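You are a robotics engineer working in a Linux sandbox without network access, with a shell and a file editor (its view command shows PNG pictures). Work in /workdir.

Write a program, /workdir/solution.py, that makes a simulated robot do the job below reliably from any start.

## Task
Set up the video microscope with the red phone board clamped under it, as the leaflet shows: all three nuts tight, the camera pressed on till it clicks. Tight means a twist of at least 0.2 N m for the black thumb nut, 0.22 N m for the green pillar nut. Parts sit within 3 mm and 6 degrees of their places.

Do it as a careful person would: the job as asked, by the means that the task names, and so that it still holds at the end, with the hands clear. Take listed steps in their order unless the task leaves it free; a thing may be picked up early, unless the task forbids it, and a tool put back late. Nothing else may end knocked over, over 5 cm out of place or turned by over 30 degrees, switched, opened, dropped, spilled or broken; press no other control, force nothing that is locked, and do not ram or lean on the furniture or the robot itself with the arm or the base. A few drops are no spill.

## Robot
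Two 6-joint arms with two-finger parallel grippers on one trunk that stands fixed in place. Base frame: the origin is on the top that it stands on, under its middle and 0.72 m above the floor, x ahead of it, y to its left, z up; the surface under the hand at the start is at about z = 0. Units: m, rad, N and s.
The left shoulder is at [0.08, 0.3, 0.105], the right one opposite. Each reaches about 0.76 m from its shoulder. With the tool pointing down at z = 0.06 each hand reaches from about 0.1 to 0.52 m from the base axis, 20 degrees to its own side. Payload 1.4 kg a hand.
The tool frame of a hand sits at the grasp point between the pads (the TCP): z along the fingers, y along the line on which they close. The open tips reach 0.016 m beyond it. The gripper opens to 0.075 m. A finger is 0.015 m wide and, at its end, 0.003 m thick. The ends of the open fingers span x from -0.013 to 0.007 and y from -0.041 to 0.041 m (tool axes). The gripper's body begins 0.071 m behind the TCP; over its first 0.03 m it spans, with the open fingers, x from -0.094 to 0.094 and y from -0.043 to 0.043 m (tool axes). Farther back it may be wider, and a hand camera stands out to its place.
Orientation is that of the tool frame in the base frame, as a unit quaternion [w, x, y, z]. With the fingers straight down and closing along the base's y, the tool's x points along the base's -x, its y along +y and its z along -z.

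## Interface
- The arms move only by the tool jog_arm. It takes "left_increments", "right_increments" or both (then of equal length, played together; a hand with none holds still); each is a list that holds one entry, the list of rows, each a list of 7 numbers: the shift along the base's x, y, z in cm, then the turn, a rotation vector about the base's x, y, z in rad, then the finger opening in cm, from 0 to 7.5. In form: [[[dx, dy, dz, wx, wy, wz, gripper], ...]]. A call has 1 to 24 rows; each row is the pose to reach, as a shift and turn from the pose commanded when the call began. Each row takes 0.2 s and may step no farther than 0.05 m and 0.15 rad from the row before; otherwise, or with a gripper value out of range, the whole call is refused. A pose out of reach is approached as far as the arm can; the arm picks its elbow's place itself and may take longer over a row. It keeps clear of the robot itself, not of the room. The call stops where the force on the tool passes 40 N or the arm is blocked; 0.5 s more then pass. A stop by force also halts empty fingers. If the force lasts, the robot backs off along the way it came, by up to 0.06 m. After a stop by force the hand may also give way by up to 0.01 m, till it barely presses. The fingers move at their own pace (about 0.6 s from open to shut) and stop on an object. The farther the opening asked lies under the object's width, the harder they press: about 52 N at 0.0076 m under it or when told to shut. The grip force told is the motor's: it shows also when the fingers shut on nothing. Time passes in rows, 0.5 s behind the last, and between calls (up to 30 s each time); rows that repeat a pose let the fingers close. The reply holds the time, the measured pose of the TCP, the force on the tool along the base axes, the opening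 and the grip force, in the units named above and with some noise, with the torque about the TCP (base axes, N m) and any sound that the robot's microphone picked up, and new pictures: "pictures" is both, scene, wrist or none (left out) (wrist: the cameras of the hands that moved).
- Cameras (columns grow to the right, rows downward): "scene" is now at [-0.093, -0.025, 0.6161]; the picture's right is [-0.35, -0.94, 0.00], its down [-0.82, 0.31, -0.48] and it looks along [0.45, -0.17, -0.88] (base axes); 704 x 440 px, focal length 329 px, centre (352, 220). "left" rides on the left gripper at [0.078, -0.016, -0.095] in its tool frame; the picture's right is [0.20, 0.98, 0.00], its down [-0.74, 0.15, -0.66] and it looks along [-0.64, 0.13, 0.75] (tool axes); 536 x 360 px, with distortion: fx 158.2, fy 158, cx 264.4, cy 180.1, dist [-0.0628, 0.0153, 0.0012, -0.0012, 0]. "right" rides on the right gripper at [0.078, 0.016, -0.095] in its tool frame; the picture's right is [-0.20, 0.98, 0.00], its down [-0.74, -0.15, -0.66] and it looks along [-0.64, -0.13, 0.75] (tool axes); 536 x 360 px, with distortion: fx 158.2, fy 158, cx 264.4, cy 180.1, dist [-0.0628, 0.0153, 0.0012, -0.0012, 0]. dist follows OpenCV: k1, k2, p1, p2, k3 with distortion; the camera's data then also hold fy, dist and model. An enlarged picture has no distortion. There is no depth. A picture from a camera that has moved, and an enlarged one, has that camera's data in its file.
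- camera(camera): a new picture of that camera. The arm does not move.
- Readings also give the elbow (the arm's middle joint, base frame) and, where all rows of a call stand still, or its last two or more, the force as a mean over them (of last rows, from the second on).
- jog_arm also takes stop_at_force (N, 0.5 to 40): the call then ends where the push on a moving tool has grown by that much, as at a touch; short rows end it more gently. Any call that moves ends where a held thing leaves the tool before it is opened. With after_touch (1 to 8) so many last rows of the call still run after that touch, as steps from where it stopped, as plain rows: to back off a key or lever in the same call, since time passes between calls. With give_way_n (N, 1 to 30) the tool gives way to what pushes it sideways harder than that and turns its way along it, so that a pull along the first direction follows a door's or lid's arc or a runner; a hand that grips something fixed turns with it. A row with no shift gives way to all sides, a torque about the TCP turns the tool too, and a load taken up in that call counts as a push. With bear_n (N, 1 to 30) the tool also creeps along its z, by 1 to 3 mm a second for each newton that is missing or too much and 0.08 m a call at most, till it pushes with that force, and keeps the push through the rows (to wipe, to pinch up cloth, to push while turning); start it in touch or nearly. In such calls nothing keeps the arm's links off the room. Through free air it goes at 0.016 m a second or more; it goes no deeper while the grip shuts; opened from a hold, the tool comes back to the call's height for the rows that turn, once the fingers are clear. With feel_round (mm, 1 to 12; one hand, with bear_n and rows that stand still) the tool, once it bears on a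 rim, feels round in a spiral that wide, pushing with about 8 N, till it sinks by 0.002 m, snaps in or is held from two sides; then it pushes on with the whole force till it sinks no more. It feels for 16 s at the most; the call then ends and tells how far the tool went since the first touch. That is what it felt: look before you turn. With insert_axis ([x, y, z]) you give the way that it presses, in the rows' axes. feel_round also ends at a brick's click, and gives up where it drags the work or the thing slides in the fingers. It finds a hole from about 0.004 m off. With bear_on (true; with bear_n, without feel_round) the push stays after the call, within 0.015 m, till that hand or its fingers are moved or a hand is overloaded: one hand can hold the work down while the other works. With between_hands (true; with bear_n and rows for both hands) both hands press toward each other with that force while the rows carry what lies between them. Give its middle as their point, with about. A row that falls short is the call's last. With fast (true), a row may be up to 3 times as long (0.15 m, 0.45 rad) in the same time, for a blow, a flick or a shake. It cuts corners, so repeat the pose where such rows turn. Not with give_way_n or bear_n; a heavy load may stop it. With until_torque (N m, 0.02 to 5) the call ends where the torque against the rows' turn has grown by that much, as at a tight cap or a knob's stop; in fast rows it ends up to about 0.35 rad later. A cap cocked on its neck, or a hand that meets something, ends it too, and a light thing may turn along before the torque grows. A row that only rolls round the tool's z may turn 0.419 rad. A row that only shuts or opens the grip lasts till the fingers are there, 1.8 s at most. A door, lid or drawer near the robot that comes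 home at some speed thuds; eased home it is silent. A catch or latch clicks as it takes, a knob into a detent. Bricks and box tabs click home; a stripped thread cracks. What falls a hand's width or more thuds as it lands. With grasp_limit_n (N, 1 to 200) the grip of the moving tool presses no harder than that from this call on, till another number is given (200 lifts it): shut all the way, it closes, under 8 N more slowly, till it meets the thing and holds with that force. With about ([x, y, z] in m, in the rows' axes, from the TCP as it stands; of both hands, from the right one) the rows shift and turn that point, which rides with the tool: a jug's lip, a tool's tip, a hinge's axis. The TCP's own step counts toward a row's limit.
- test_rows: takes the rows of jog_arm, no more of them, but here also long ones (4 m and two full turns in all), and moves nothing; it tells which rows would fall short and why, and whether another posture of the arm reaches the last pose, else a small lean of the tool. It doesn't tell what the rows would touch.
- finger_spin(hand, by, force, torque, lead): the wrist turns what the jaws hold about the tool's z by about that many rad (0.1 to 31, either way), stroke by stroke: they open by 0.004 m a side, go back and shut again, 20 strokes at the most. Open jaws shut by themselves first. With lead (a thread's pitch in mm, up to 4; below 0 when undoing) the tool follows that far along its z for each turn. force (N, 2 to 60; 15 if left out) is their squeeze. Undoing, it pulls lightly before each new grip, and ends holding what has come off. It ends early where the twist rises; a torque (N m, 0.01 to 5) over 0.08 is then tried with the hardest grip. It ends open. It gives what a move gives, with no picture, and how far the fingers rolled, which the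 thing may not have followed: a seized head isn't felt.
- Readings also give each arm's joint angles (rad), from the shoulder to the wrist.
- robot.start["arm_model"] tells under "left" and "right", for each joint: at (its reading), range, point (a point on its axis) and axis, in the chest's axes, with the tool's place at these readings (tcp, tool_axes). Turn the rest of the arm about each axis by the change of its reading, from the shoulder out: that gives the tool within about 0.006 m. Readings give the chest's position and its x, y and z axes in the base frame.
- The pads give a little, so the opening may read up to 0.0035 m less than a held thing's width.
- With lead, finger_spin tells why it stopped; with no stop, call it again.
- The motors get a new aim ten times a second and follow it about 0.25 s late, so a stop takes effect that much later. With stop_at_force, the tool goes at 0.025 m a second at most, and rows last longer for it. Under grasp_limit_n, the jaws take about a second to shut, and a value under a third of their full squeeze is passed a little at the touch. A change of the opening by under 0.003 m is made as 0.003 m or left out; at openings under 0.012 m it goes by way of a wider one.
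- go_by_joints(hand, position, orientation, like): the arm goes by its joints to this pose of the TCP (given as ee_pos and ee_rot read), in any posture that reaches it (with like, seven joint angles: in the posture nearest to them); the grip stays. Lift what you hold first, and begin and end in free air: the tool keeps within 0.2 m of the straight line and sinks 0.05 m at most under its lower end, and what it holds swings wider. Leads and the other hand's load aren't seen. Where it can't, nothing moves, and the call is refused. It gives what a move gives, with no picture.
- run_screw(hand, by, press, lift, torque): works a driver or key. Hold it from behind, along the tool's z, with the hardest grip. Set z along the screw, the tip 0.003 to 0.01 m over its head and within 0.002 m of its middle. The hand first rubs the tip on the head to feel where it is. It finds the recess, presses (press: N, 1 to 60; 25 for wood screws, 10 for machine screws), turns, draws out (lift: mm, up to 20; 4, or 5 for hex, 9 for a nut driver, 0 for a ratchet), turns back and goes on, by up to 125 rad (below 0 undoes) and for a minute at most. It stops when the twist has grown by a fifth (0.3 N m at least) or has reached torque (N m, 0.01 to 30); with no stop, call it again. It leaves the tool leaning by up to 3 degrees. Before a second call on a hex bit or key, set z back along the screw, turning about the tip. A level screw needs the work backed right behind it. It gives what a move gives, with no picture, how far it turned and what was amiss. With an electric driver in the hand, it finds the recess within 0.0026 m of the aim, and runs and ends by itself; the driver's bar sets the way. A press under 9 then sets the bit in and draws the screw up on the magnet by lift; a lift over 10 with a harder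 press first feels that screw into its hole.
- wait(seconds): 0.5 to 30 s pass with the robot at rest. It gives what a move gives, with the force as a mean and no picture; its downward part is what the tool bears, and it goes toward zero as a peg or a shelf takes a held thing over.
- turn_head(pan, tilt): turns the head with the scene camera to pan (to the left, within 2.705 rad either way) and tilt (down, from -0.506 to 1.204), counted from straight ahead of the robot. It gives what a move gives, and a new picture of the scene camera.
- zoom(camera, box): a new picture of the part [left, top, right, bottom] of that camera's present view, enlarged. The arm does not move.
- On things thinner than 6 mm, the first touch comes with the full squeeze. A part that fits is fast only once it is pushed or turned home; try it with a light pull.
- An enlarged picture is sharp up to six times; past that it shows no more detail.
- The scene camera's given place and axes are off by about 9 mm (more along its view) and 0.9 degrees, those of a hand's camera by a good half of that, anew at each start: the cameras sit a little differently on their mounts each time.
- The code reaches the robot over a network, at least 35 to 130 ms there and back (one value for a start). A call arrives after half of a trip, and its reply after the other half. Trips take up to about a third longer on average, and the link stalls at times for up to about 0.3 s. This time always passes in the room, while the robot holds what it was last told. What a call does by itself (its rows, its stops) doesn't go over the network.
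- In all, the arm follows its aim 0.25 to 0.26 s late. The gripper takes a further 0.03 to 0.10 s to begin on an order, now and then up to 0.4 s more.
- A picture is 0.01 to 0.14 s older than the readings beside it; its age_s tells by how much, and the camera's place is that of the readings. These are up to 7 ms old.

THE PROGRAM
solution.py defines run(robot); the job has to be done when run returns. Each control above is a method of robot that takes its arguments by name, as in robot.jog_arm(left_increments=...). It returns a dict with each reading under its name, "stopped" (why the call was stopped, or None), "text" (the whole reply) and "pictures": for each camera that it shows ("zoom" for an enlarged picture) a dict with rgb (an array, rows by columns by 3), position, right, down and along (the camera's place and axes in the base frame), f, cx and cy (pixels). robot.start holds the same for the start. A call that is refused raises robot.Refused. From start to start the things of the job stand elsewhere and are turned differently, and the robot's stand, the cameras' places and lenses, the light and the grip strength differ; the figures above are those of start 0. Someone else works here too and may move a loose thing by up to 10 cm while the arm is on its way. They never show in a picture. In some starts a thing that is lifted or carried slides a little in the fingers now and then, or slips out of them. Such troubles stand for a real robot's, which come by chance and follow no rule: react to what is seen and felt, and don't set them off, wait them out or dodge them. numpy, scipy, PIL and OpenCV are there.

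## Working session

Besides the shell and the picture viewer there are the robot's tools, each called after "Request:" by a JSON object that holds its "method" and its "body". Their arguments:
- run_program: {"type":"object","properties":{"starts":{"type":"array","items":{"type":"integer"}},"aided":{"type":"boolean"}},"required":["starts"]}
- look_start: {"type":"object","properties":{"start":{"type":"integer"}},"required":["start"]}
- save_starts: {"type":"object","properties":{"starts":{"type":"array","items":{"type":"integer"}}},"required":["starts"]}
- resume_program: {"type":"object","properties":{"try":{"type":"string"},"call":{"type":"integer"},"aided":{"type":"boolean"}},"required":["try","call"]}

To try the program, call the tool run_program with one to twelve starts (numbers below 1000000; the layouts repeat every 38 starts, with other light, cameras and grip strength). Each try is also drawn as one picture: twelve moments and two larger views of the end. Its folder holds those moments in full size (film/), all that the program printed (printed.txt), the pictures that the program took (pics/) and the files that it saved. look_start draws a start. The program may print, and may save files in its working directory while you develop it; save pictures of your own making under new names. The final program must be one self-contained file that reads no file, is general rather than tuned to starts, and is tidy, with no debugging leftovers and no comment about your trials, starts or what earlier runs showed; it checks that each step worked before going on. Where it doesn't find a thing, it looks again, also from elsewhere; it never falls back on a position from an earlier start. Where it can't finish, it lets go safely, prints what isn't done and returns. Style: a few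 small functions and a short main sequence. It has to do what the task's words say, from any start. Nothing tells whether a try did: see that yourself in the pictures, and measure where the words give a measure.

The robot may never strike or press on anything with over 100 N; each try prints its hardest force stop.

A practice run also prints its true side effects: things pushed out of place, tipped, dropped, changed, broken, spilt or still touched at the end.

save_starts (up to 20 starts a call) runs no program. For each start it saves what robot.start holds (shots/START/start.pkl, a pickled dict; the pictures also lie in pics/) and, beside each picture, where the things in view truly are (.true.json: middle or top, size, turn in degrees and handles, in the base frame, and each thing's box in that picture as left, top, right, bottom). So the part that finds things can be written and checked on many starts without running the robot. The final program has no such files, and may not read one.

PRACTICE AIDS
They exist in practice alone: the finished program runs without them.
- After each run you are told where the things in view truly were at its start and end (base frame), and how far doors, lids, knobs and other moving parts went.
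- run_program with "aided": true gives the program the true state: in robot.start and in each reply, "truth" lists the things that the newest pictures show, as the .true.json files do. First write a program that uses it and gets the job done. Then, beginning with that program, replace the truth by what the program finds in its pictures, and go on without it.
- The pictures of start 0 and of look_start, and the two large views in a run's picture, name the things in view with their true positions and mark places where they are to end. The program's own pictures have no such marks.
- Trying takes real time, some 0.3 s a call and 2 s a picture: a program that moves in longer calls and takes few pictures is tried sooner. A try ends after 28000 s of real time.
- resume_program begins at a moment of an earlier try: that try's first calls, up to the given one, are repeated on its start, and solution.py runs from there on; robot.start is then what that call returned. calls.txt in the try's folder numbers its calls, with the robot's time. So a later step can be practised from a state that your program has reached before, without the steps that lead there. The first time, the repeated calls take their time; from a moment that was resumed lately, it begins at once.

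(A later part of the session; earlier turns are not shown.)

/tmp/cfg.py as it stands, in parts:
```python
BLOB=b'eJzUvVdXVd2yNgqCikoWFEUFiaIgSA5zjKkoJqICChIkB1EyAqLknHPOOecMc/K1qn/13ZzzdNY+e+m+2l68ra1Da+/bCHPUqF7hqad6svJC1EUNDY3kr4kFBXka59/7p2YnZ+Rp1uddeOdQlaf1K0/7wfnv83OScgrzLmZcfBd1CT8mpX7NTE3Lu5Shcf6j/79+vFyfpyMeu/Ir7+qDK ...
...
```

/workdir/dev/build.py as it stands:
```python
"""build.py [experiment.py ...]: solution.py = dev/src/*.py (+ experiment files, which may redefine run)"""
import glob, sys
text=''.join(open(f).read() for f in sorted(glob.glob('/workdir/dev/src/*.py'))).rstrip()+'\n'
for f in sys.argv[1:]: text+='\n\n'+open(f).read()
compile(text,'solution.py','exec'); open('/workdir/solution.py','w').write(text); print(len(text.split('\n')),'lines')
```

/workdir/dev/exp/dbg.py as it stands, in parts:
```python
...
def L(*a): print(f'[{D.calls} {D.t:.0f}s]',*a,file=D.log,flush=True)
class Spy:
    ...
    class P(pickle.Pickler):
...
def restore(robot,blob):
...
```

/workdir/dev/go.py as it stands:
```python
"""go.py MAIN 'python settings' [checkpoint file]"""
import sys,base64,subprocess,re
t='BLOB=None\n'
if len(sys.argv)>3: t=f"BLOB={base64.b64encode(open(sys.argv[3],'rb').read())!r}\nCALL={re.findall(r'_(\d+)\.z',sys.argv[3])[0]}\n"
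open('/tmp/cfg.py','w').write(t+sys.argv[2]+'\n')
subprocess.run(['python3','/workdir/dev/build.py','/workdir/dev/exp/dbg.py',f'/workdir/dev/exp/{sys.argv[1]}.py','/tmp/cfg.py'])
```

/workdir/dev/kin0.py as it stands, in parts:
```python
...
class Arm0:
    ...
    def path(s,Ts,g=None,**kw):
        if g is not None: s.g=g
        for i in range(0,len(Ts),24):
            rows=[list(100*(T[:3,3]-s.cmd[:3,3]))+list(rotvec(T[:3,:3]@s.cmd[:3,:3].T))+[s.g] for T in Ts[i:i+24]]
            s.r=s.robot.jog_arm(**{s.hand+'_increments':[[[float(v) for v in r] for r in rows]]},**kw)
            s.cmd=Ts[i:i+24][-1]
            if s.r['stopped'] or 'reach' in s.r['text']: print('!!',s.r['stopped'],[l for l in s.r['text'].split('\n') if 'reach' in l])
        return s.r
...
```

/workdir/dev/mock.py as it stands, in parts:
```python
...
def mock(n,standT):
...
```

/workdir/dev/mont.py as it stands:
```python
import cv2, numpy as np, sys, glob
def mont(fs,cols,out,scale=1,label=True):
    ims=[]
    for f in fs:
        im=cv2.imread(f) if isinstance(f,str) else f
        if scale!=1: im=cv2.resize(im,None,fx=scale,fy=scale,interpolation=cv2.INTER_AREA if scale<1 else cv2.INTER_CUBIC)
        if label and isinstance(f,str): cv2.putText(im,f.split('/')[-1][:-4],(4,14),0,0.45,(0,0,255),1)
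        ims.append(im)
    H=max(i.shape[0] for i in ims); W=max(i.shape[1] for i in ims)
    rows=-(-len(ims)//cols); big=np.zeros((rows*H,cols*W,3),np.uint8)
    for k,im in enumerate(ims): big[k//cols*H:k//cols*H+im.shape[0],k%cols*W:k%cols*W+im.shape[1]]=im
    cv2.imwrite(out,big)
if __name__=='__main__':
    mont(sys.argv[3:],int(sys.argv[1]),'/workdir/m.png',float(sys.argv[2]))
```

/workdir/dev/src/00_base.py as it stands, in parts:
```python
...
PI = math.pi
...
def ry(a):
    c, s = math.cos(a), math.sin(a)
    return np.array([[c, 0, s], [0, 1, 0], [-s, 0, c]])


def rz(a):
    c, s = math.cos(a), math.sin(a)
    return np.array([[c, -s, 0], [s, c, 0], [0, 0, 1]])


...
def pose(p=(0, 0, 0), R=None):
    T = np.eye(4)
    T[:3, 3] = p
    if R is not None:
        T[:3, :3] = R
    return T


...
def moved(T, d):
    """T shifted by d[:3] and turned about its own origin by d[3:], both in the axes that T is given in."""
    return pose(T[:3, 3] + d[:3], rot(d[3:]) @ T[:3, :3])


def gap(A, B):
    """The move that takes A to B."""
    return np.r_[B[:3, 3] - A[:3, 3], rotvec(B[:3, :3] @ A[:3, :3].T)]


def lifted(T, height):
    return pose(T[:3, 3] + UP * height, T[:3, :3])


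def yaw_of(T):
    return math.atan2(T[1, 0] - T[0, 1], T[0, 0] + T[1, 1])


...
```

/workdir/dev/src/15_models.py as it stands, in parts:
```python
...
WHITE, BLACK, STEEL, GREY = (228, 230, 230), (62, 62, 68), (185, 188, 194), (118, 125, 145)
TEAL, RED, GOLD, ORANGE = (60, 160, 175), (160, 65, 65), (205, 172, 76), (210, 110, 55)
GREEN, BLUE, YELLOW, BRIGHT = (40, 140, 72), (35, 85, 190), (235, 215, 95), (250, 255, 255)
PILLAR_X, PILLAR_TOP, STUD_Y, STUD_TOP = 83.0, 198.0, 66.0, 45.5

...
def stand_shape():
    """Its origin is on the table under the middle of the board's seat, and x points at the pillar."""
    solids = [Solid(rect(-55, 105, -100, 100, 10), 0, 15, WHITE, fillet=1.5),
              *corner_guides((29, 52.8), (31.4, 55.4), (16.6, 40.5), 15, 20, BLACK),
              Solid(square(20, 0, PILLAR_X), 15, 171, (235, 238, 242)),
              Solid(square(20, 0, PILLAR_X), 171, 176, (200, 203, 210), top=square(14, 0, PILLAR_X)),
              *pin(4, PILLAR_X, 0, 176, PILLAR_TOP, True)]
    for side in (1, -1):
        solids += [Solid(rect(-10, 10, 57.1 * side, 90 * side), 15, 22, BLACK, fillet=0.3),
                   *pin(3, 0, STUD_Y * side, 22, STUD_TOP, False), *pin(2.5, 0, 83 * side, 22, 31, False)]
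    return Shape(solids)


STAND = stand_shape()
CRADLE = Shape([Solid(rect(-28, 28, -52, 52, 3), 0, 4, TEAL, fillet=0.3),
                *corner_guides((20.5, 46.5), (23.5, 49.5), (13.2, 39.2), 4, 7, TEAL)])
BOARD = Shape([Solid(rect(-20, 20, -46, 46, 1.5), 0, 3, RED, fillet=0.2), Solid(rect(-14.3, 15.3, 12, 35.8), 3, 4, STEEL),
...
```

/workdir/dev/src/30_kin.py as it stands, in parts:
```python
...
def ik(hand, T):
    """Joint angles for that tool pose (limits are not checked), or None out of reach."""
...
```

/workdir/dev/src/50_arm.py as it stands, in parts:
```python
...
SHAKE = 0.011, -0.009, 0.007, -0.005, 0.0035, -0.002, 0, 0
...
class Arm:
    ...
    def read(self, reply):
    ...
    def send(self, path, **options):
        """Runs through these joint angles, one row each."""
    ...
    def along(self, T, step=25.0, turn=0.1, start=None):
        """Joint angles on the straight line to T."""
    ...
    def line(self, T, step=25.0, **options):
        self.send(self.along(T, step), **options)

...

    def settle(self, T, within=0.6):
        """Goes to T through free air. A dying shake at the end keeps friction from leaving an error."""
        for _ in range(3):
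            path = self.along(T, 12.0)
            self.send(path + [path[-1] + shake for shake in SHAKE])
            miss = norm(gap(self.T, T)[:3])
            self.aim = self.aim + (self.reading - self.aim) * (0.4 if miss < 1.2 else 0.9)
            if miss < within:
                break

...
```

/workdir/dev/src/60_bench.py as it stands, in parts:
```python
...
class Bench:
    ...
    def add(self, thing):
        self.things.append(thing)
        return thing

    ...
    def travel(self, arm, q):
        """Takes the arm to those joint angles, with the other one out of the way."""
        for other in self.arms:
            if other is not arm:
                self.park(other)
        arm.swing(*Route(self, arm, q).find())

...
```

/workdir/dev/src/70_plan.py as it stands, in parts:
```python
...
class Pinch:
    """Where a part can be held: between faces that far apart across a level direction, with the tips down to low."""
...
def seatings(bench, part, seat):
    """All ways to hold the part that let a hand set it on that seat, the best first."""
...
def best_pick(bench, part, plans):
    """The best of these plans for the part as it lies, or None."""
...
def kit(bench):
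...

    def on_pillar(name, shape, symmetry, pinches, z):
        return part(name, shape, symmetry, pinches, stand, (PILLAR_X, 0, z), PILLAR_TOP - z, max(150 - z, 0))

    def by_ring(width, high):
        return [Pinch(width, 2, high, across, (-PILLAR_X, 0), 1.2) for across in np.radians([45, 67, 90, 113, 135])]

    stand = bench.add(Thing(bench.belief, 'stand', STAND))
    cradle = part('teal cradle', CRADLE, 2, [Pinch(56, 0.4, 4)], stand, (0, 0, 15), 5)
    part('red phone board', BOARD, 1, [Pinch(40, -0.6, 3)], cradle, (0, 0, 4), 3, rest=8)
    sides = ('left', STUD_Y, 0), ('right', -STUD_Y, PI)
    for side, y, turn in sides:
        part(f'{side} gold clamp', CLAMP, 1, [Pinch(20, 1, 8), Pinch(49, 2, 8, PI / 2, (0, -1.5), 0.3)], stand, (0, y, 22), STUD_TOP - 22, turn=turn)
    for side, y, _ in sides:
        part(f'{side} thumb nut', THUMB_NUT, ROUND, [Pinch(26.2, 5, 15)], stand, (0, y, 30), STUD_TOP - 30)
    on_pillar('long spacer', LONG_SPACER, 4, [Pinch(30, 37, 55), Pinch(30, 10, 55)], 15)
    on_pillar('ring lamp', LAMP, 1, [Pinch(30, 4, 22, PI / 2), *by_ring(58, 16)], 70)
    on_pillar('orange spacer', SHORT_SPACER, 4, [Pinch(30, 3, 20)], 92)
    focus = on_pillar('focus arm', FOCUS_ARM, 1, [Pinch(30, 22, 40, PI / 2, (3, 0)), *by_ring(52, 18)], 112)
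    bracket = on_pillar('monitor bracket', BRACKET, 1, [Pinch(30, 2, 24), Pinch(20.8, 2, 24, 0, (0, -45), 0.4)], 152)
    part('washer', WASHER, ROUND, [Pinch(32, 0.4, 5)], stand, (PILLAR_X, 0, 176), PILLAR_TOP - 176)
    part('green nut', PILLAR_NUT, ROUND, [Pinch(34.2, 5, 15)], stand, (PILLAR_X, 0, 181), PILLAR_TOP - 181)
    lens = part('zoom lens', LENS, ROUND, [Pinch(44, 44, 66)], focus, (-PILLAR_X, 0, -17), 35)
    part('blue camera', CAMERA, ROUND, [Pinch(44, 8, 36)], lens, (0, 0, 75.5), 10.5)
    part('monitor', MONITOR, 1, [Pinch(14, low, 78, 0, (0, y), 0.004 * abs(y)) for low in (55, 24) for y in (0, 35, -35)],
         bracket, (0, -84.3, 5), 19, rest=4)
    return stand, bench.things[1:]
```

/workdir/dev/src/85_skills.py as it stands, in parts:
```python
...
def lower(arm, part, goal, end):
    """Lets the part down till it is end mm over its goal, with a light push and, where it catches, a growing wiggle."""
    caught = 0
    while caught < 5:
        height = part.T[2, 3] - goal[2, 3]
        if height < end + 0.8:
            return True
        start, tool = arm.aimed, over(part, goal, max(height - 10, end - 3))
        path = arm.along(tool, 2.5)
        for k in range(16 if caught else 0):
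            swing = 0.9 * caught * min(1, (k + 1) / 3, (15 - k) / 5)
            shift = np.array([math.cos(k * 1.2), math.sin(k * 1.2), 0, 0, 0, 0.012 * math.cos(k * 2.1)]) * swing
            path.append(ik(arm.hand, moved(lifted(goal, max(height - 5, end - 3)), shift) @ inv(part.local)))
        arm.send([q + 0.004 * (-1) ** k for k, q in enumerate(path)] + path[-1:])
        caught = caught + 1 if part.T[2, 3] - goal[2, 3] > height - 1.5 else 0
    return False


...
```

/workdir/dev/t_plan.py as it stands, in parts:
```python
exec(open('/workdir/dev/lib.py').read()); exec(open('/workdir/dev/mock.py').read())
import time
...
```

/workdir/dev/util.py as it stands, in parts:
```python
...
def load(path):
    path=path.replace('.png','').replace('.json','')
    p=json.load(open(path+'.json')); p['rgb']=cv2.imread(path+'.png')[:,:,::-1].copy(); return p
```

```bash
cd /workdir && cut -c1-175 runs/018_start0/dbg.txt | head -75
```

```text
[52 0s] CHECKPOINT 0 52
[52 0s] ===== teal cradle right pinch 0 tilt 10 drop 0 cost 1.4
[54 80s] see#1 r teal cradle: ok sc 0.90 n 350 moved (-3.7 2.8 1.4 | 0.0 -0.3 -0.1) sd (1.7 2.3 1.7 | 0.3 0.3 1.2) px/mm 3.1
[55 83s]   settle r 1 calls, miss (-0.7 0.8 0.7 | 0.1 0.3 0.1) F [-0.9 -0.1 -0.4]
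[56 83s] see#2 r teal cradle: ok sc 0.92 n 357 moved (-0.7 0.0 -0.7 | 0.0 0.1 -0.1) sd (1.6 1.7 0.8 | 0.3 0.3 1.2) px/mm 3.1
[59 90s]   settle r 3 calls, miss (-0.7 -0.4 -0.7 | -0.1 0.0 0.1) F [-0.5  0.5 -0.5]
[60 92s]   grip (0,) width 52.6 squeeze 52.2
[62 94s] see#3 r teal cradle: ok sc 0.78 n 377 moved (1.9 0.6 -2.7 | 1.2 -1.3 0.3) sd (0.8 0.5 0.8 | 0.6 1.1 0.4) px/mm 3.2
[62 94s] in hand (-2.3 -0.2 2.4 | -0.3 -1.7 -0.1)
[65 106s] see#4 r stand: ok sc 0.86 n 317 moved (-1.8 1.8 0.1 | 0.4 -0.1 -0.0) sd (1.5 1.5 0.9 | 0.3 0.3 0.4) px/mm 1.8
[66 106s] see#5 r stand: ok sc 0.86 n 255 moved (0.1 -0.0 0.4 | 0.2 -0.2 -0.1) sd (0.2 0.2 0.2 | 0.2 0.2 0.2) px/mm 4.3
[66 106s] see#6 r teal cradle: ok sc 0.79 n 374 moved (-0.0 0.3 -0.1 | 0.1 0.3 0.0) sd (0.2 0.2 0.2 | 0.3 0.3 0.2) px/mm 3.2
[67 106s] see#7 s stand: ok sc 0.89 n 386 moved (-0.0 -0.0 0.3 | 0.1 -0.3 0.1) sd (0.2 0.2 0.2 | 0.2 0.2 0.2) px/mm 3.2
[67 106s] see#8 s teal cradle: ok sc 0.64 n 238 moved (0.4 -2.2 1.6 | -0.3 0.0 -0.5) sd (0.2 0.2 0.3 | 0.3 0.3 0.3) px/mm 3.0
[70 114s]   settle r 3 calls, miss (0.4 -0.5 0.3 | -0.2 -0.0 -0.1) F [ 0.6 -0.2  0.2]
[71 114s] see#9 r stand: ok sc 0.86 n 322 moved (-0.3 0.9 0.3 | 0.3 -0.1 0.1) sd (1.2 1.2 0.7 | 0.3 0.3 0.3) px/mm 2.0
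[72 114s] see#10 r stand: ok sc 0.83 n 285 moved (-0.0 -0.2 0.2 | 0.1 -0.0 -0.0) sd (0.2 0.2 0.2 | 0.2 0.2 0.2) px/mm 4.7
[72 114s] see#11 r teal cradle: ok sc 0.79 n 373 moved (-0.0 0.5 -0.2 | 0.2 0.1 0.0) sd (0.1 0.2 0.2 | 0.2 0.2 0.2) px/mm 3.2
[73 114s] see#12 s stand: ok sc 0.89 n 403 moved (-0.0 0.2 0.1 | 0.1 -0.3 0.0) sd (0.2 0.1 0.2 | 0.2 0.2 0.2) px/mm 3.2
[73 114s] see#13 s teal cradle: ok sc 0.54 n 232 moved (0.4 -1.4 0.8 | 0.0 -0.3 -0.7) sd (0.2 0.2 0.2 | 0.2 0.2 0.2) px/mm 2.9
[76 122s]   settle r 3 calls, miss (-0.0 0.1 0.0 | 0.0 -0.0 0.1) F [ 0.5  0.  -0.1]
[77 124s]     lower: part-goal (0.6 1.4 1.9 | 0.4 -0.3 -0.1) aim-tool (-0.5 -1.2 -3.8 | -0.4 0.3 0.1) F [ 0.5 -0.5  0.5] 6 rows
[78 125s]     lower: part-goal (0.2 1.7 1.4 | 0.4 -0.3 -0.0) aim-tool (-0.1 -1.5 -4.4 | -0.4 0.3 0.0) F [-0.1  0.3  0.7] 2 rows
[79 129s]     lower: part-goal (1.0 1.9 0.4 | 0.5 -0.3 -0.1) aim-tool (-1.0 -1.6 -3.4 | -0.5 0.3 0.1) F [ 0.2 -0.4 -0.2] 18 rows
[79 129s] in hand (-1.9 -0.2 1.8 | -0.4 -1.5 -0.0)
[81 131s]   grip (64,) width 63.6 squeeze 0.0
[83 133s] see#14 r stand: ok sc 0.89 n 427 moved (-0.1 1.0 0.7 | 0.3 -0.0 -0.0) sd (1.4 1.4 0.8 | 0.3 0.3 0.4) px/mm 1.7
[83 133s] see#15 r teal cradle: ok sc 0.96 n 171 moved (0.3 -0.6 1.4 | 0.3 -0.3 -0.1) sd (0.5 0.5 1.0 | 0.6 0.6 0.6) px/mm 1.2
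[84 133s] see#16 s teal cradle: ok sc 0.91 n 250 moved (-0.1 0.2 0.1 | -0.3 -0.1 0.1) sd (0.2 0.3 0.4 | 0.3 0.4 0.3) px/mm 2.9
[84 133s] RESULT teal cradle True (0.2 -0.4 1.4 | 0.1 -0.3 -0.0)
[84 133s] CHECKPOINT 1 84
[84 133s] ===== red phone board right pinch 0 tilt 10 drop 0 cost 1.8
[86 142s] see#17 r red phone board: ok sc 0.85 n 441 moved (2.1 0.2 0.9 | 0.3 -0.2 0.3) sd (2.1 1.9 1.2 | 0.3 0.3 1.2) px/mm 3.5
[87 145s]   settle r 1 calls, miss (0.2 0.7 -1.4 | 0.0 -0.0 0.0) F [0.6 0.8 0.5]
[88 145s] see#18 r red phone board: ok sc 0.86 n 429 moved (-0.4 0.9 -0.3 | 0.1 -0.1 -0.0) sd (1.5 1.5 0.9 | 0.3 0.3 1.2) px/mm 3.6
[91 152s]   settle r 3 calls, miss (0.4 0.5 0.5 | 0.1 -0.1 -0.1) F [0.9 0.8 0.1]
[92 154s]   grip (0,) width 38.7 squeeze 51.8
[94 156s] see#19 r red phone board: ok sc 0.79 n 444 moved (-0.4 1.1 -0.5 | 0.4 -0.1 0.3) sd (0.3 0.9 0.8 | 1.2 0.4 0.4) px/mm 3.7
[94 156s] in hand (-0.3 0.2 0.9 | -0.0 -0.4 -0.2)
[96 162s] see#20 r stand: ok sc 0.87 n 307 moved (-0.7 1.1 0.0 | 0.2 0.0 -0.0) sd (1.4 1.4 0.8 | 0.3 0.3 0.4) px/mm 1.8
[97 162s] see#21 r stand: ok sc 0.80 n 209 moved (0.1 -0.1 0.2 | 0.0 0.1 0.0) sd (0.2 0.2 0.2 | 0.2 0.2 0.2) px/mm 4.9
[97 162s] see#22 r teal cradle: ok sc 0.95 n 92 moved (0.1 -0.2 -0.1 | 0.0 -0.1 0.0) sd (0.2 0.2 0.3 | 0.3 0.3 0.3) px/mm 3.4
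[97 162s] see#23 r red phone board: ok sc 0.79 n 444 moved (-0.1 -0.1 0.1 | -0.1 -0.1 0.1) sd (0.2 0.2 0.2 | 0.3 0.3 0.2) px/mm 3.7
[98 162s] see#24 s stand: ok sc 0.89 n 454 moved (-0.1 0.2 0.0 | 0.0 -0.2 0.0) sd (0.2 0.1 0.2 | 0.2 0.2 0.2) px/mm 3.1
[98 162s] see#25 s teal cradle: ok sc 0.87 n 232 moved (-0.1 0.1 0.0 | -0.1 0.0 0.1) sd (0.2 0.2 0.2 | 0.2 0.3 0.2) px/mm 2.9
[98 162s] see#26 s red phone board: ok sc 0.80 n 203 moved (-0.1 0.3 -0.2 | 0.0 -0.3 -0.2) sd (0.2 0.2 0.2 | 0.2 0.3 0.2) px/mm 2.9
[101 170s]   settle r 3 calls, miss (-1.0 -0.4 -1.1 | -0.3 0.1 0.1) F [-1.5 -1.6 -0.5]
[102 170s] see#27 r stand: ok sc 0.87 n 332 moved (-1.0 1.0 -0.1 | -0.1 -0.1 0.1) sd (1.1 1.1 0.7 | 0.3 0.3 0.3) px/mm 2.0
[103 170s] see#28 r stand: ok sc 0.82 n 248 moved (0.1 -0.3 -0.1 | -0.2 -0.0 -0.0) sd (0.2 0.2 0.2 | 0.2 0.2 0.2) px/mm 5.4
[103 170s] see#29 r teal cradle: ok sc 0.96 n 176 moved (0.2 -0.1 -0.1 | -0.3 0.1 -0.1) sd (0.2 0.2 0.2 | 0.2 0.3 0.2) px/mm 3.6
[103 170s] see#30 r red phone board: ok sc 0.81 n 446 moved (-0.1 -0.1 0.1 | 0.0 0.0 0.0) sd (0.1 0.2 0.2 | 0.2 0.3 0.2) px/mm 3.8
[104 170s] see#31 s stand: ok sc 0.89 n 454 moved (-0.0 0.2 0.0 | 0.1 -0.2 0.0) sd (0.1 0.1 0.2 | 0.2 0.2 0.2) px/mm 3.2
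[104 170s] see#32 s teal cradle: ok sc 0.88 n 236 moved (0.0 0.1 0.0 | -0.0 0.1 0.1) sd (0.2 0.1 0.2 | 0.2 0.2 0.2) px/mm 2.9
[104 170s] see#33 s red phone board: ok sc 0.86 n 205 moved (-0.1 0.1 -0.0 | -0.1 -0.1 -0.1) sd (0.2 0.2 0.2 | 0.2 0.3 0.2) px/mm 2.9
[107 178s]   settle r 3 calls, miss (-1.3 -0.2 -0.1 | -0.1 0.2 0.1) F [-0.5  0.9  0.7]
[108 180s]     lower: part-goal (-0.7 0.2 0.3 | 0.2 0.1 0.2) aim-tool (0.6 -0.1 -3.2 | -0.2 -0.1 -0.2) F [-0.1 -0.9  1.1] 5 rows
[108 180s] in hand (-0.4 0.3 1.0 | 0.2 -0.4 -0.2)
[110 182s]   grip (48,) width 47.7 squeeze 0.1
[112 183s] see#34 r teal cradle: ok sc 0.95 n 362 moved (-0.3 0.0 0.8 | 0.2 0.2 -0.0) sd (1.3 1.3 0.8 | 0.3 0.3 0.4) px/mm 3.0
[112 183s] see#35 r red phone board: ok sc 0.91 n 410 moved (-0.4 -0.1 -1.0 | 0.3 -0.5 0.3) sd (0.5 0.5 1.0 | 0.6 0.6 0.6) px/mm 3.0
[113 183s] see#36 s red phone board: ok sc 0.99 n 241 moved (-0.1 0.2 0.1 | -0.1 0.1 -0.2) sd (0.2 0.3 0.4 | 0.3 0.4 0.3) px/mm 2.9
[113 183s] RESULT red phone board True (-0.4 0.1 -1.0 | 0.2 -0.4 0.1)
[113 183s] CHECKPOINT 2 113
[113 183s] Traceback (most recent call last):
  File "solution.py", line 1586, in run
    save(str(k),(bench,stand,parts)); fit_part(bench,part)
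                                      ~~~~~~~~^^^^^^^^^^^^
  File "solution.py", line 1572, in fit_part
    if plan is None: raise Trouble('no plan for '+part.name)
                     ^^^^^^^^^^^^^^^^^^^^^^^^^^^^^^^^^^^^^^^
<run_path>.Trouble: no plan for left gold clamp
```

```bash
cd /workdir && python3 dev/mont.py 3 0.8 runs/018_start0/s00{02,03,10,11,13,16}.jpg
```

```text
(no output)
```

View /workdir/m.png

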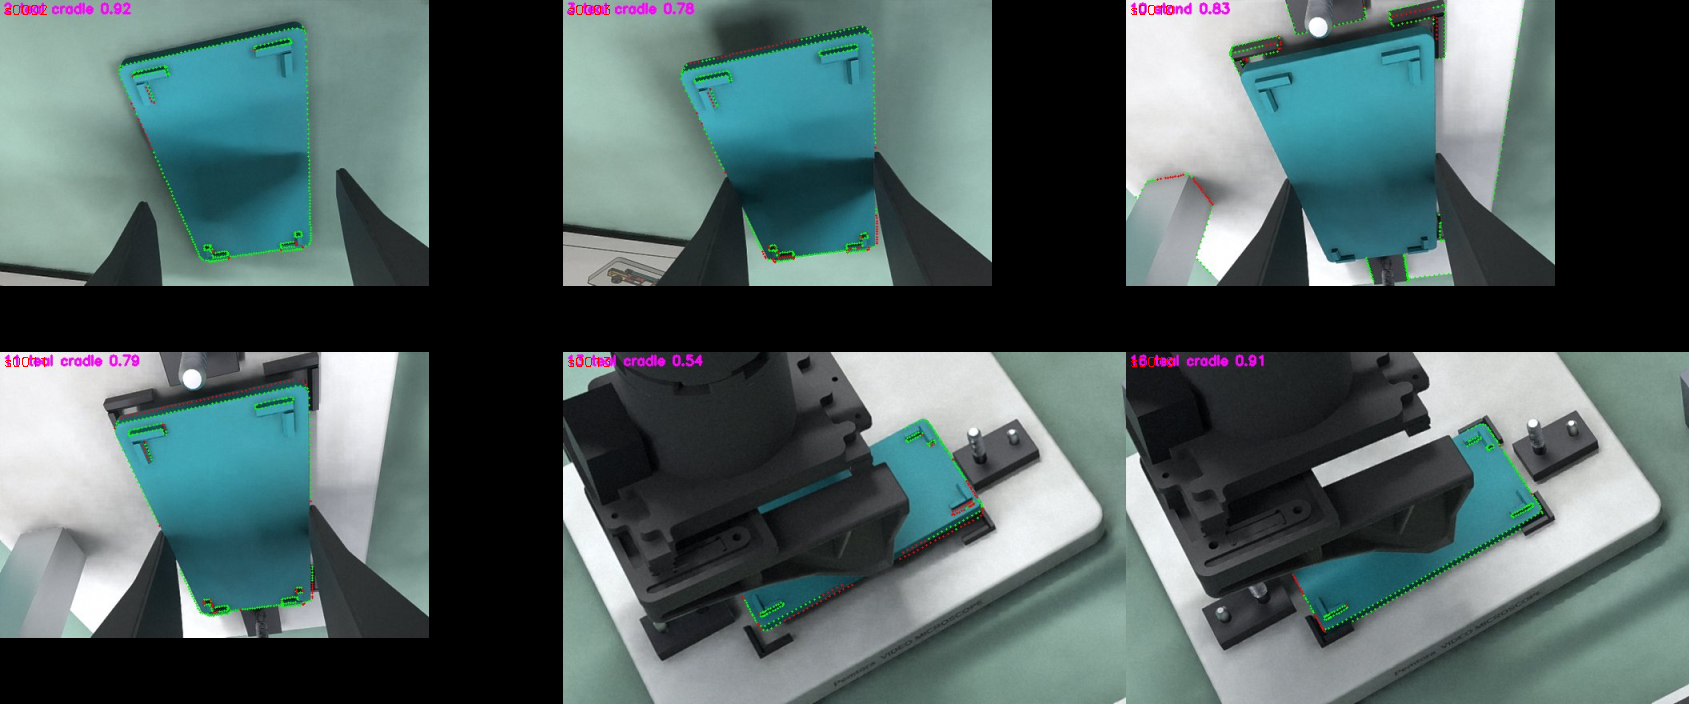

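```bash
cd /workdir && python3 - <<'EOF'
import json,glob
S={}
for f in glob.glob('shots/*/pics/*.true.json')+glob.glob('runs/018*/pics/*.true.json'):
    for t in json.load(open(f))['things']:
        S.setdefault(t['name'],set()).add((tuple(t.get('size',[])),tuple(t.get('foot_top_z',[]))))
for k,v in S.items(): print(k,list(v)[:3])
EOF
ls runs/018_start0/pics | head -5; cat dev/shapes_par.py | head -60; cat dev/t_stand.py | head -40
```

```text
teal board cradle [((0.104, 0.056, 0.007), (0.0, 0.007))]
red phone board [((0.092, 0.04, 0.003), (0.008, 0.011))]
gold board clamp [((0.049, 0.02, 0.008), (0.0, 0.008))]
long black spacer [((0.03, 0.03, 0.055), (0.0, 0.055))]
short orange spacer [((0.03, 0.03, 0.02), (0.0, 0.02))]
white ring lamp [((0.058, 0.127, 0.022), (0.0, 0.022))]
grey focus arm [((0.052, 0.124, 0.04), (0.0, 0.04))]
black zoom lens [((0.044, 0.044, 0.086), (0.0, 0.086))]
black monitor bracket [((0.158, 0.03, 0.024), (0.0, 0.024))]
thick silver washer [((0.032, 0.032, 0.005), (0.0, 0.005))]
small white monitor [((0.11, 0.014, 0.078), (0.004, 0.082))]
black thumb nut [((0.026, 0.026, 0.015), (0.0, 0.015))]
blue microscope camera [((0.044, 0.044, 0.04), (0.0, 0.04))]
green pillar nut [((0.034, 0.034, 0.015), (0.0, 0.015))]
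red thumb nut [((0.03, 0.03, 0.015), (0.0, 0.015))]
061_zoom.json
061_zoom.png
064_zoom.json
064_zoom.png
066_zoom.json
# parametric shapes for measuring (dev only)
WHITE,BLACK,STEEL=(228,230,230),(66,66,73),(175,178,182)
GOLD,GREY,TEAL=(195,160,55),(118,125,145),(50,160,175)
def stand(p):
    S=[Solid(rect(p['x0'],p['x1'],-p['hy'],p['hy'],p['r']),0,p['h'],WHITE,fillet=p['fil'])]
    h=p['h']
    for sy in (1,-1):
        for sx in (1,-1):
            S+=[Solid(rect(sx*p['lx0'],sx*p['lx1'],sy*p['lya'],sy*p['ly1']),h,h+p['lh'],BLACK,fillet=0.3),
                Solid(rect(sx*p['lxa'],sx*p['lx1'],sy*p['ly0'],sy*p['ly1']),h,h+p['lh'],BLACK,fillet=0.3)]
        t=h+p['bh']
        S+=[Solid(rect(-p['bx'],p['bx'],sy*p['by0'],sy*p['by1']),h,t,BLACK,fillet=0.3),
            Solid(disc(p['sr'],0,sy*p['sy']),t,p['st']-1.2,STEEL),Solid(disc(p['sr'],0,sy*p['sy']),p['st']-1.2,p['st'],(240,240,240),top=disc(p['sr']-1,0,sy*p['sy'])),
            Solid(disc(p['dr'],0,sy*p['dy']),t,p['dt']-1.2,STEEL),Solid(disc(p['dr'],0,sy*p['dy']),p['dt']-1.2,p['dt'],(240,240,240),top=disc(p['dr']-1,0,sy*p['dy']))]
    px=p['px']
    S+=[Solid(square(p['pw'],0,px),h,p['p1'],(235,238,242)),Solid(square(p['pw'],0,px),p['p1'],p['p2'],(200,203,210),top=square(p['pt'],0,px)),
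        Solid(disc(p['tr'],px),p['p2'],p['top']-1.3,STEEL),Solid(disc(p['tr'],px),p['top']-1.3,p['top'],(200,200,205),top=disc(p['tr']-1,px))]
    return Shape(S)
def cradle(p):
    S=[Solid(rect(-p['hx'],p['hx'],-p['hy'],p['hy'],p['r']),0,p['h'],TEAL,fillet=0.3)]
    for sx in (1,-1):
        for sy in (1,-1):
            S+=[Solid(rect(sx*p['x0'],sx*p['x1'],sy*p['ya'],sy*p['y1']),p['h'],p['t'],TEAL,fillet=0.2),Solid(rect(sx*p['xa'],sx*p['x1'],sy*p['y0'],sy*p['y1']),p['h'],p['t'],TEAL,fillet=0.2)]
    return Shape(S)
def board(p):
    h=p['h']
    return Shape([Solid(rect(-p['hx'],p['hx'],-p['hy'],p['hy'],1.5),0,h,(170,55,60),fillet=0.2),
      Solid(rect(p['ax0'],p['ax1'],p['ay0'],p['ay1']),h,p['t'],(205,205,210)),Solid(rect(p['bx0'],p['bx1'],p['by0'],p['by1']),h,p['t'],(205,205,210)),
      Solid(rect(p['cx0'],p['cx1'],p['cy0'],p['cy1']),h,p['ct'],BLACK)])
def clamp(p): return Shape([Solid(rect(-p['hx'],p['hx'],p['y0'],p['y1']),0,p['h'],GOLD,holes=[(disc(p['r']),0),(disc(p['r2'],0,p['d']),0)],fillet=0.3)])
def ring(colour): return lambda p: Shape([Solid(disc(p['R']),0,p['h'],colour,holes=[(disc(p['r']),0)],fillet=0.3)])
def nut(colour): return lambda p: Shape([Solid(disc(p['R']),p['z'],p['h'],colour,holes=[(disc(p['r']),0)],fillet=0.3),Solid(disc(p['hub']),0,p['z'],colour)])
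def sl(p,h,colour): return Solid(square(p['w'],p['r']),0,h,colour,holes=[(square(p['hole']),0)],fillet=0.1)
def sleeve(colour): return lambda p: Shape([sl(p,p['h'],colour)])
def lamp(p):
    x=-p['d']
    return Shape([sl(p,p['h'],WHITE),Solid(rect(x+p['R']-2,-15,-p['ay'],p['ay']),p['a0'],p['a1'],WHITE,fillet=0.8),
      Solid(disc(p['R'],x),0,p['rh'],WHITE,holes=[(disc(p['ri'],x),0)],fillet=0.5),Solid(disc(p['Y'],x),p['rh'],p['rh']+0.2,(235,215,95),holes=[(disc(p['yi'],x),p['rh'])])])
def focus(p):
    x=-p['d']
    return Shape([sl(p,p['h'],GREY),Solid(rect(p['bx'],-15,-p['by'],p['by']),p['b0'],p['b1'],GREY,fillet=1.5),Solid(rect(x+p['R']-3,p['bx'],-p['ay'],p['ay']),0,p['a1'],GREY,fillet=0.5),
      Solid(disc(p['R'],x),0,p['rh'],GREY,holes=[(disc(p['ri'],x),0)],fillet=0.1),Solid(disc(p['kr']),-p['ky'],p['ky'],BLACK,at=pose((p['kx'],0,p['kz']),rx(PI/2)))])
def bracket(p):
    C=(55,54,60)
    return Shape([sl(p,p['h'],C),Solid(rect(-p['nx'],p['nx'],p['y0'],-15),p['n0'],p['n1'],C,fillet=0.5),
      Solid(rect(-p['bx'],p['bx'],p['y1'],p['y0']),0,p['bh'],C,holes=[(rect(-p['sx'],p['sx'],p['s1'],p['s0']),p['floor'])],fillet=0.3)])
def lens(p):
    C=(60,58,66)
    return Shape([Solid(disc(p['r0']),0,p['z0'],C),Solid(disc(p['r1']),p['z0'],p['z1'],C),Solid(disc(p['r1']),p['z1'],p['z1']+p['band'],(250,255,255)),Solid(disc(p['r1']),p['z1']+p['band'],p['z2'],C,fillet=0.3),
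      Solid(disc(p['r2']),p['z2'],p['z3'],C),Solid(disc(p['r2']),p['z3'],p['top'],(200,203,210),top=disc(p['r3'])),Solid(disc(p['r4']),p['top'],p['top']+0.1,(45,55,125))])
def camera(p):
    C=(35,85,190)
    return Shape([Solid(disc(p['R']),0,p['z0'],C),Solid(disc(p['R']),p['z0'],p['z0']+p['band'],(250,255,255)),Solid(disc(p['R']),p['z0']+p['band'],p['z1'],C),Solid(disc(p['R']),p['z1'],p['top'],C,top=disc(p['r1'])),Solid(disc(p['r2']),p['top'],p['top']+0.1,(80,80,88))])
def monitor(p):
    return Shape([Solid(rect(-p['hx'],p['hx'],-p['hy'],p['hy']),0,p['h'],WHITE,fillet=p['fil']),Solid(rect(-p['hx']-0.2,-p['hx'],-p['sy'],p['sy']),p['s0'],p['s1'],(55,65,62))])
def holder(p):
    return Shape([Solid(rect(-p['hx'],p['hx'],-p['hy'],p['hy'],2),0,4,BLACK,fillet=0.4)]+[Solid(rect(s*p['w0'],s*p['w1'],-p['wy'],p['wy']),4,p['wh'],BLACK,fillet=0.4) for s in (1,-1)])
SL=dict(w=30,r=2,hole=20.5)
PAR={'stand':(stand,dict(x0=-55,x1=105,hy=100,r=10,h=15,fil=1.5,lx0=29,lx1=31.4,lya=40.5,lxa=16.6,ly0=52.8,ly1=55.4,lh=5,bh=7,bx=10,by0=57.1,by1=90,sr=3,sy=66,st=45.5,dr=2.5,dy=83.2,dt=31,px=83,pw=20,p1=171,p2=176,pt=14,tr=4,top=198)),
'cradle':(cradle,dict(hx=28,hy=52,r=2,h=4,t=7,x0=20.5,x1=23.5,xa=13,y0=46.5,y1=49.5,ya=39)),
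exec(open('/workdir/dev/lib.py').read()); exec(open('/workdir/dev/shapes_par.py').read())
import time
log=pickle.load(open('runs/009_start0/log.pkl','rb'))
make,par=PAR['stand']; sh=make(par); T0=pose([277.5,-85,0])
cov=np.diag([10,10,10,.05,.05,.05])**2
obs=[];ims=[]
for i in range(27):
    v=View(log[i]['pic']); best=None
    t=time.time()
    for yaw in (-0.1,-0.05,0,0.05,0.1):
        T=pose(T0[:3,3],rz(yaw)); s,sc=shift_search(v,sh,T,rng=50)
        T[:3,3]=v.on_level(v.project(T[:3,3]+[0,0,14])+s,14)-[0,0,14]
        f=refine([v],sh,T,T0,cov,reaches=(14,10,5))
        if best is None or f.score>best.score: best=f
    print(i,'%.2f'%best.score,best.count,gap(T0,best.T)*[1,1,1,57.3,57.3,57.3],'%.2f'%(time.time()-t))
    obs.append([[v],best.T,T0,cov,()])
free=[k for k in par if k not in('fil','hy','h')]
par=bundle(make,par,obs,free,its=8)
pickle.dump((par,[o[1] for o in obs]),open('dev/stand_fit.pkl','wb'))
mont([overlay(obs[i][0][0],[(make(par),obs[i][1])],up=1.5) for i in (2,20,23,25)],2,'m.png')
```

```bash
cd /workdir && cat > dev/exp/e19.py <<'EOF'
def run(robot):
    robot=Spy(robot); bench,stand,parts=restore(robot,BLOB); arm=bench.arms[1]; rng=np.random.default_rng(1)
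    alt=lambda a:[v*(-1)**k for k,v in enumerate(a)]
    des={'cur':list(SHAKE),'B':alt(np.linspace(.014,.003,12))+[0],'B2':alt(np.linspace(.020,.003,16))+[0],'C':list(np.repeat(alt(np.linspace(.011,.002,8)),2))+[0],'E':alt(np.linspace(.009,.002,14))+[0],'none':[0,0]}
    out={}
    T0=lifted(arm.T,40); arm.line(T0)
    for pi,T in enumerate((T0,pose((330,-130,230),rz(0.5)@ry(PI-0.5)))):
        bench.travel(arm,ik('right',T))
        for name,sh in des.items():
            R=[];P=[]
            for k in range(10):
                U=moved(T,np.r_[rng.normal(0,5,3),rng.normal(0,.01,3)]); path=arm.along(U,12.)
                arm.send(path+[path[-1]+s for s in sh]); R.append((arm.reading-arm.aim)*1000); P.append(gap(U,arm.T)[:3])
            R=np.array(R);P=np.array(P); L(pi,name,'q mean',R.mean(0).round(1),'sd',R.std(0).round(1),'tcp mean',P.mean(0).round(1),'sd',P.std(0).round(2))
EOF
python3 dev/go.py e19 '' runs/018_start0/ck_2_*
```

```text
1581 lines
```

Request:
{"method": "resume_program", "body": {"try": "018_start0", "call": 113, "aided": true}}

```text
start 0: the program ran to its end; ended at 585 s after 123 calls; force stops 0; side effects: none; picture: runs/019_start0/film.png
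truly, at the start (base frame, m): teal board cradle middle [0.459, -0.101, 0.004], turned -153.0 degrees; red phone board middle [0.354, 0.078, 0.01], turned -87.0 degrees; gold board clamp middle [0.449, 0.059, 0.004], turned -140.0 degrees; gold board clamp middle [0.407, 0.166, 0.004], turned -5.0 degrees; long black spacer middle [0.272, 0.127, 0.028], turned 99.0 degrees; short orange spacer middle [0.06, 0.132, 0.01], turned -96.0 degrees; white ring lamp middle [0.134, -0.095, 0.011], turned 176.0 degrees; grey focus arm middle [0.205, -0.234, 0.02], turned -90.0 degrees; black zoom lens middle [0.475, -0.346, 0.043], turned -148.0 degrees; black monitor bracket middle [0.207, -0.359, 0.012], turned -4.0 degrees; thick silver washer middle [0.421, -0.223, 0.003], turned 121.0 degrees; small white monitor middle [0.532, 0.14, 0.043], turned -81.0 degrees; black thumb nut middle [0.202, 0.078, 0.008], turned -40.0 degrees; black thumb nut middle [0.11, 0.125, 0.008], turned 57.0 degrees; blue microscope camera middle [0.35, -0.321, 0.02], turned -67.0 degrees; red thumb nut middle [0.39, 0.345, 0.008], turned -90.0 degrees
truly, at the end (base frame, m): teal board cradle middle [0.277, -0.085, 0.02], turned -90.0 degrees; red phone board middle [0.277, -0.086, 0.023], turned -90.0 degrees; gold board clamp middle [0.449, 0.059, 0.004], turned -140.0 degrees; gold board clamp middle [0.407, 0.166, 0.004], turned -5.0 degrees; long black spacer middle [0.272, 0.127, 0.028], turned 99.0 degrees; short orange spacer middle [0.06, 0.132, 0.01], turned -96.0 degrees; white ring lamp middle [0.134, -0.095, 0.011], turned 176.0 degrees; grey focus arm middle [0.205, -0.234, 0.02], turned -90.0 degrees; black zoom lens middle [0.475, -0.346, 0.043], turned -148.0 degrees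; black monitor bracket middle [0.207, -0.359, 0.012], turned -4.0 degrees; thick silver washer middle [0.421, -0.223, 0.003], turned 121.0 degrees; small white monitor middle [0.532, 0.14, 0.043], turned -81.0 degrees; black thumb nut middle [0.202, 0.078, 0.008], turned -40.0 degrees; black thumb nut middle [0.11, 0.125, 0.008], turned 57.0 degrees; blue microscope camera middle [0.35, -0.321, 0.02], turned -67.0 degrees; microscope base middle [0.302, -0.085, 0.099], turned -90.0 degrees
```

```bash
cd /workdir && cat runs/019_start0/dbg.txt; tail -3 runs/018_start0/calls.txt; head -3 runs/019_start0/calls.txt
```

```text
[12 211s] 0 cur q mean [ 0.2  1.4 -0.3 -3.4 -0.2 -3.2] sd [1.  1.6 1.7 1.3 1.8 2.1] tcp mean [ 0.7  0.8 -0.3] sd [0.28 0.28 0.48]
[22 246s] 0 B q mean [ 0.1  0.9 -1.3 -2.  -0.5 -2.8] sd [1.7 1.7 1.8 1.9 1.3 1.2] tcp mean [0.6 0.7 0.1] sd [0.4  0.36 0.4 ]
[32 289s] 0 B2 q mean [-1.2  1.4 -2.6 -1.8 -0.9 -2.7] sd [0.9 1.3 1.3 2.2 1.  1.6] tcp mean [1.  0.7 0.2] sd [0.29 0.37 0.43]
[42 332s] 0 C q mean [-0.2  1.7 -1.8 -2.2 -0.9 -3.3] sd [1.5 0.7 1.7 1.8 1.6 2.1] tcp mean [ 0.8  0.8 -0. ] sd [0.43 0.47 0.38]
[52 370s] 0 E q mean [-0.2  1.1 -1.1 -1.4 -0.7 -3. ] sd [1.5 1.1 1.5 1.6 0.8 2.2] tcp mean [ 0.5  0.5 -0. ] sd [0.46 0.19 0.44]
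[62 383s] 0 none q mean [-1.5 -0.6  0.1 -4.1 -3.9 -3. ] sd [3.9 6.  6.7 5.2 4.4 4.1] tcp mean [0.7 0.9 0.1] sd [1.   0.51 0.66]
[73 412s] 1 cur q mean [ 2.   1.8 -1.9 -1.8  3.5 -1.5] sd [1.3 0.8 1.8 2.  2.3 1.4] tcp mean [0.8 0.5 0.2] sd [0.34 0.31 0.33]
[83 446s] 1 B q mean [ 1.9  1.8 -1.9 -2.3  3.3 -2.1] sd [1.6 1.2 1.8 1.5 2.7 1.3] tcp mean [0.9 0.5 0.2] sd [0.3  0.21 0.33]
[93 490s] 1 B2 q mean [ 1.8  1.7 -2.6 -1.9  2.3 -1.9] sd [1.5 1.6 2.2 2.3 1.6 2.1] tcp mean [0.8 0.7 0.5] sd [0.34 0.49 0.49]
[103 533s] 1 C q mean [ 2.3  2.3 -4.  -0.6  4.2 -1.6] sd [1.5 1.2 2.2 1.9 2.2 1.7] tcp mean [0.9 0.5 0.6] sd [0.16 0.3  0.38]
[113 572s] 1 E q mean [ 2.6  2.6 -3.3 -0.3  5.3 -1.2] sd [1.4 0.8 1.4 1.1 1.3 1.4] tcp mean [0.8 0.4 0.3] sd [0.25 0.31 0.36]
[123 585s] 1 none q mean [ 1.3  4.3 -4.9 -1.4  4.7 -1.6] sd [2.8 5.  5.  2.6 4.5 4.3] tcp mean [1.5 0.5 0.4] sd [1.11 0.94 0.51]
111 183.4 s jog_arm
112 183.5 s zoom
113 183.7 s zoom
1 2.2 s jog_arm
2 5.4 s jog_arm
3 7.6 s jog_arm
```

```bash
cd /workdir && python3 - <<'EOF'
p='/workdir/dev/src/15_models.py'; s=open(p).read()
s=s.replace("83.0, 198.0, 66.0, 45.5","83.0, 199.0, 66.0, 46.5")
s=s.replace("10), 0, 15, WHITE","10), 0, 16, WHITE").replace("(16.6, 40.5), 15, 20, BLACK","(16.6, 40.5), 16, 21, BLACK")
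s=s.replace("PILLAR_X), 15, 171,","PILLAR_X), 16, 172,").replace("171, 176, (200","172, 177, (200").replace("0, 176, PILLAR_TOP","0, 177, PILLAR_TOP")
s=s.replace("90 * side), 15, 22, BLACK","90 * side), 16, 23, BLACK").replace("side, 22, STUD_TOP","side, 23, STUD_TOP").replace("83 * side, 22, 31","83 * side, 23, 32")
s=s.replace("52, 3), 0, 4, TEAL","52, 3), 0, 5, TEAL").replace("(13.2, 39.2), 4, 7, TEAL","(13.2, 39.2), 5, 7.4, TEAL")
open(p,'w').write(s)
p='/workdir/dev/src/70_plan.py'; s=open(p).read()
s=s.replace("[Pinch(56, 0.4, 4)], stand, (0, 0, 15), 5)","[Pinch(56, 0.6, 5)], stand, (0, 0, 16), 5)").replace("cradle, (0, 0, 4), 3, rest=8","cradle, (0, 0, 5), 2.5, rest=8")
s=s.replace("(0, y, 22), STUD_TOP - 22","(0, y, 24), STUD_TOP - 24").replace("(0, y, 30), STUD_TOP - 30","(0, y, 32), STUD_TOP - 32")
for a,b in ((15,16),(70,71),(92,93),(112,113),(152,153)):
    s=s.replace(f"], {a})\n",f"], {b})\n")
s=s.replace("0, 176), PILLAR_TOP - 176","0, 177), PILLAR_TOP - 177").replace("0, 181), PILLAR_TOP - 181","0, 182), PILLAR_TOP - 182")
open(p,'w').write(s)
p='/workdir/dev/src/50_arm.py'; s=open(p).read()
s=s.replace("(0.4 if miss < 1.2 else 0.9)","min(0.1 + miss / 4, 0.9)").replace("within=0.6","within=0.8")
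open(p,'w').write(s)
p='/workdir/dev/src/85_skills.py'; s=open(p).read()
s=s.replace("arm.along(tool, 2.5)","arm.along(tool, 1.5)").replace("q + 0.004 * (-1)","q + 0.007 * (-1)")
open(p,'w').write(s)
EOF
grep -n "on_pillar('" dev/src/70_plan.py | cut -c1-150
cat > /tmp/t.py <<'EOF'
exec(open('/workdir/dev/lib.py').read()); exec(open('/workdir/dev/mock.py').read())
b,stand,parts=mock(0,pose((277,-85,0)))
for p in parts[:2]: p.local=p.seat.T
p=parts[2]; pl=seatings(b,p,p.seat); print(len(pl),[(x.arm.hand,p.pinches.index(x.pinch),round(x.cost,1),round(yaw_of(p.seat.T@x.grasp@pose(R=ry(PI))),1)) for x in pl]); print(best_pick(b,p,pl))
EOF
python3 /tmp/t.py
```

```text
135:    on_pillar('long spacer', LONG_SPACER, 4, [Pinch(30, 37, 55), Pinch(30, 10, 55)], 16)
136:    on_pillar('ring lamp', LAMP, 1, [Pinch(30, 4, 22, PI / 2), *by_ring(58, 16)], 71)
137:    on_pillar('orange spacer', SHORT_SPACER, 4, [Pinch(30, 3, 20)], 93)
138:    focus = on_pillar('focus arm', FOCUS_ARM, 1, [Pinch(30, 22, 40, PI / 2, (3, 0)), *by_ring(52, 18)], 113)
139:    bracket = on_pillar('monitor bracket', BRACKET, 1, [Pinch(30, 2, 24), Pinch(20.8, 2, 24, 0, (0, -45), 0.4)], 153)
19 [('left', 0, np.float64(0.4), -1.6), ('right', 0, np.float64(0.4), 1.6), ('left', 0, np.float64(0.5), -1.6), ('right', 0, np.float64(0.5), 1.6), ('left', 0, np.float64(0.6), -1.6), ('right', 0, np.float64(0.6), 1.6), ('left', 0, np.float64(0.7), -1.6), ('right', 0, np.float64(0.7), 1.6), ('right', 0, np.float64(1.1), 1.6), ('right', 1, np.float64(1.2), 0.0), ('left', 1, np.float64(1.2), 0.0), ('right', 1, np.float64(1.3), 0.0), ('left', 1, np.float64(1.3), 0.0), ('right', 1, np.float64(1.4), 0.0), ('left', 1, np.float64(1.4), 0.0), ('left', 1, np.float64(1.9), 3.1), ('left', 1, np.float64(2.0), 3.1), ('right', 1, np.float64(2.2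), 3.1), ('right', 1, np.float64(2.2), 3.1)]
Plan(arm=<__main__.Arm object at 0x7f5c53cf7620>, pinch=Pinch(width=20, low=1, high=8, across=0.0, at=(0.0, 0.0), cost=0.0), grasp=array([[-0.  ,  1.  ,  0.  , -0.  ],
       [ 0.94,  0.  , -0.34,  3.64],
       [-0.34,  0.  , -0.94, 18.43],
       [ 0.  ,  0.  ,  0.  ,  1.  ]]), cost=np.float64(0.750619231804306), pick_turn=array([[ 1., -0.,  0.,  0.],
       [ 0.,  1.,  0.,  0.],
       [ 0.,  0.,  1.,  0.],
       [ 0.,  0.,  0.,  1.]]), seat_turn=array([[ 1., -0.,  0.,  0.],
       [ 0.,  1.,  0.,  0.],
       [ 0.,  0.,  1.,  0.],
       [ 0.,  0.,  0.,  1.]]), drop=np.float64(0.0))
```

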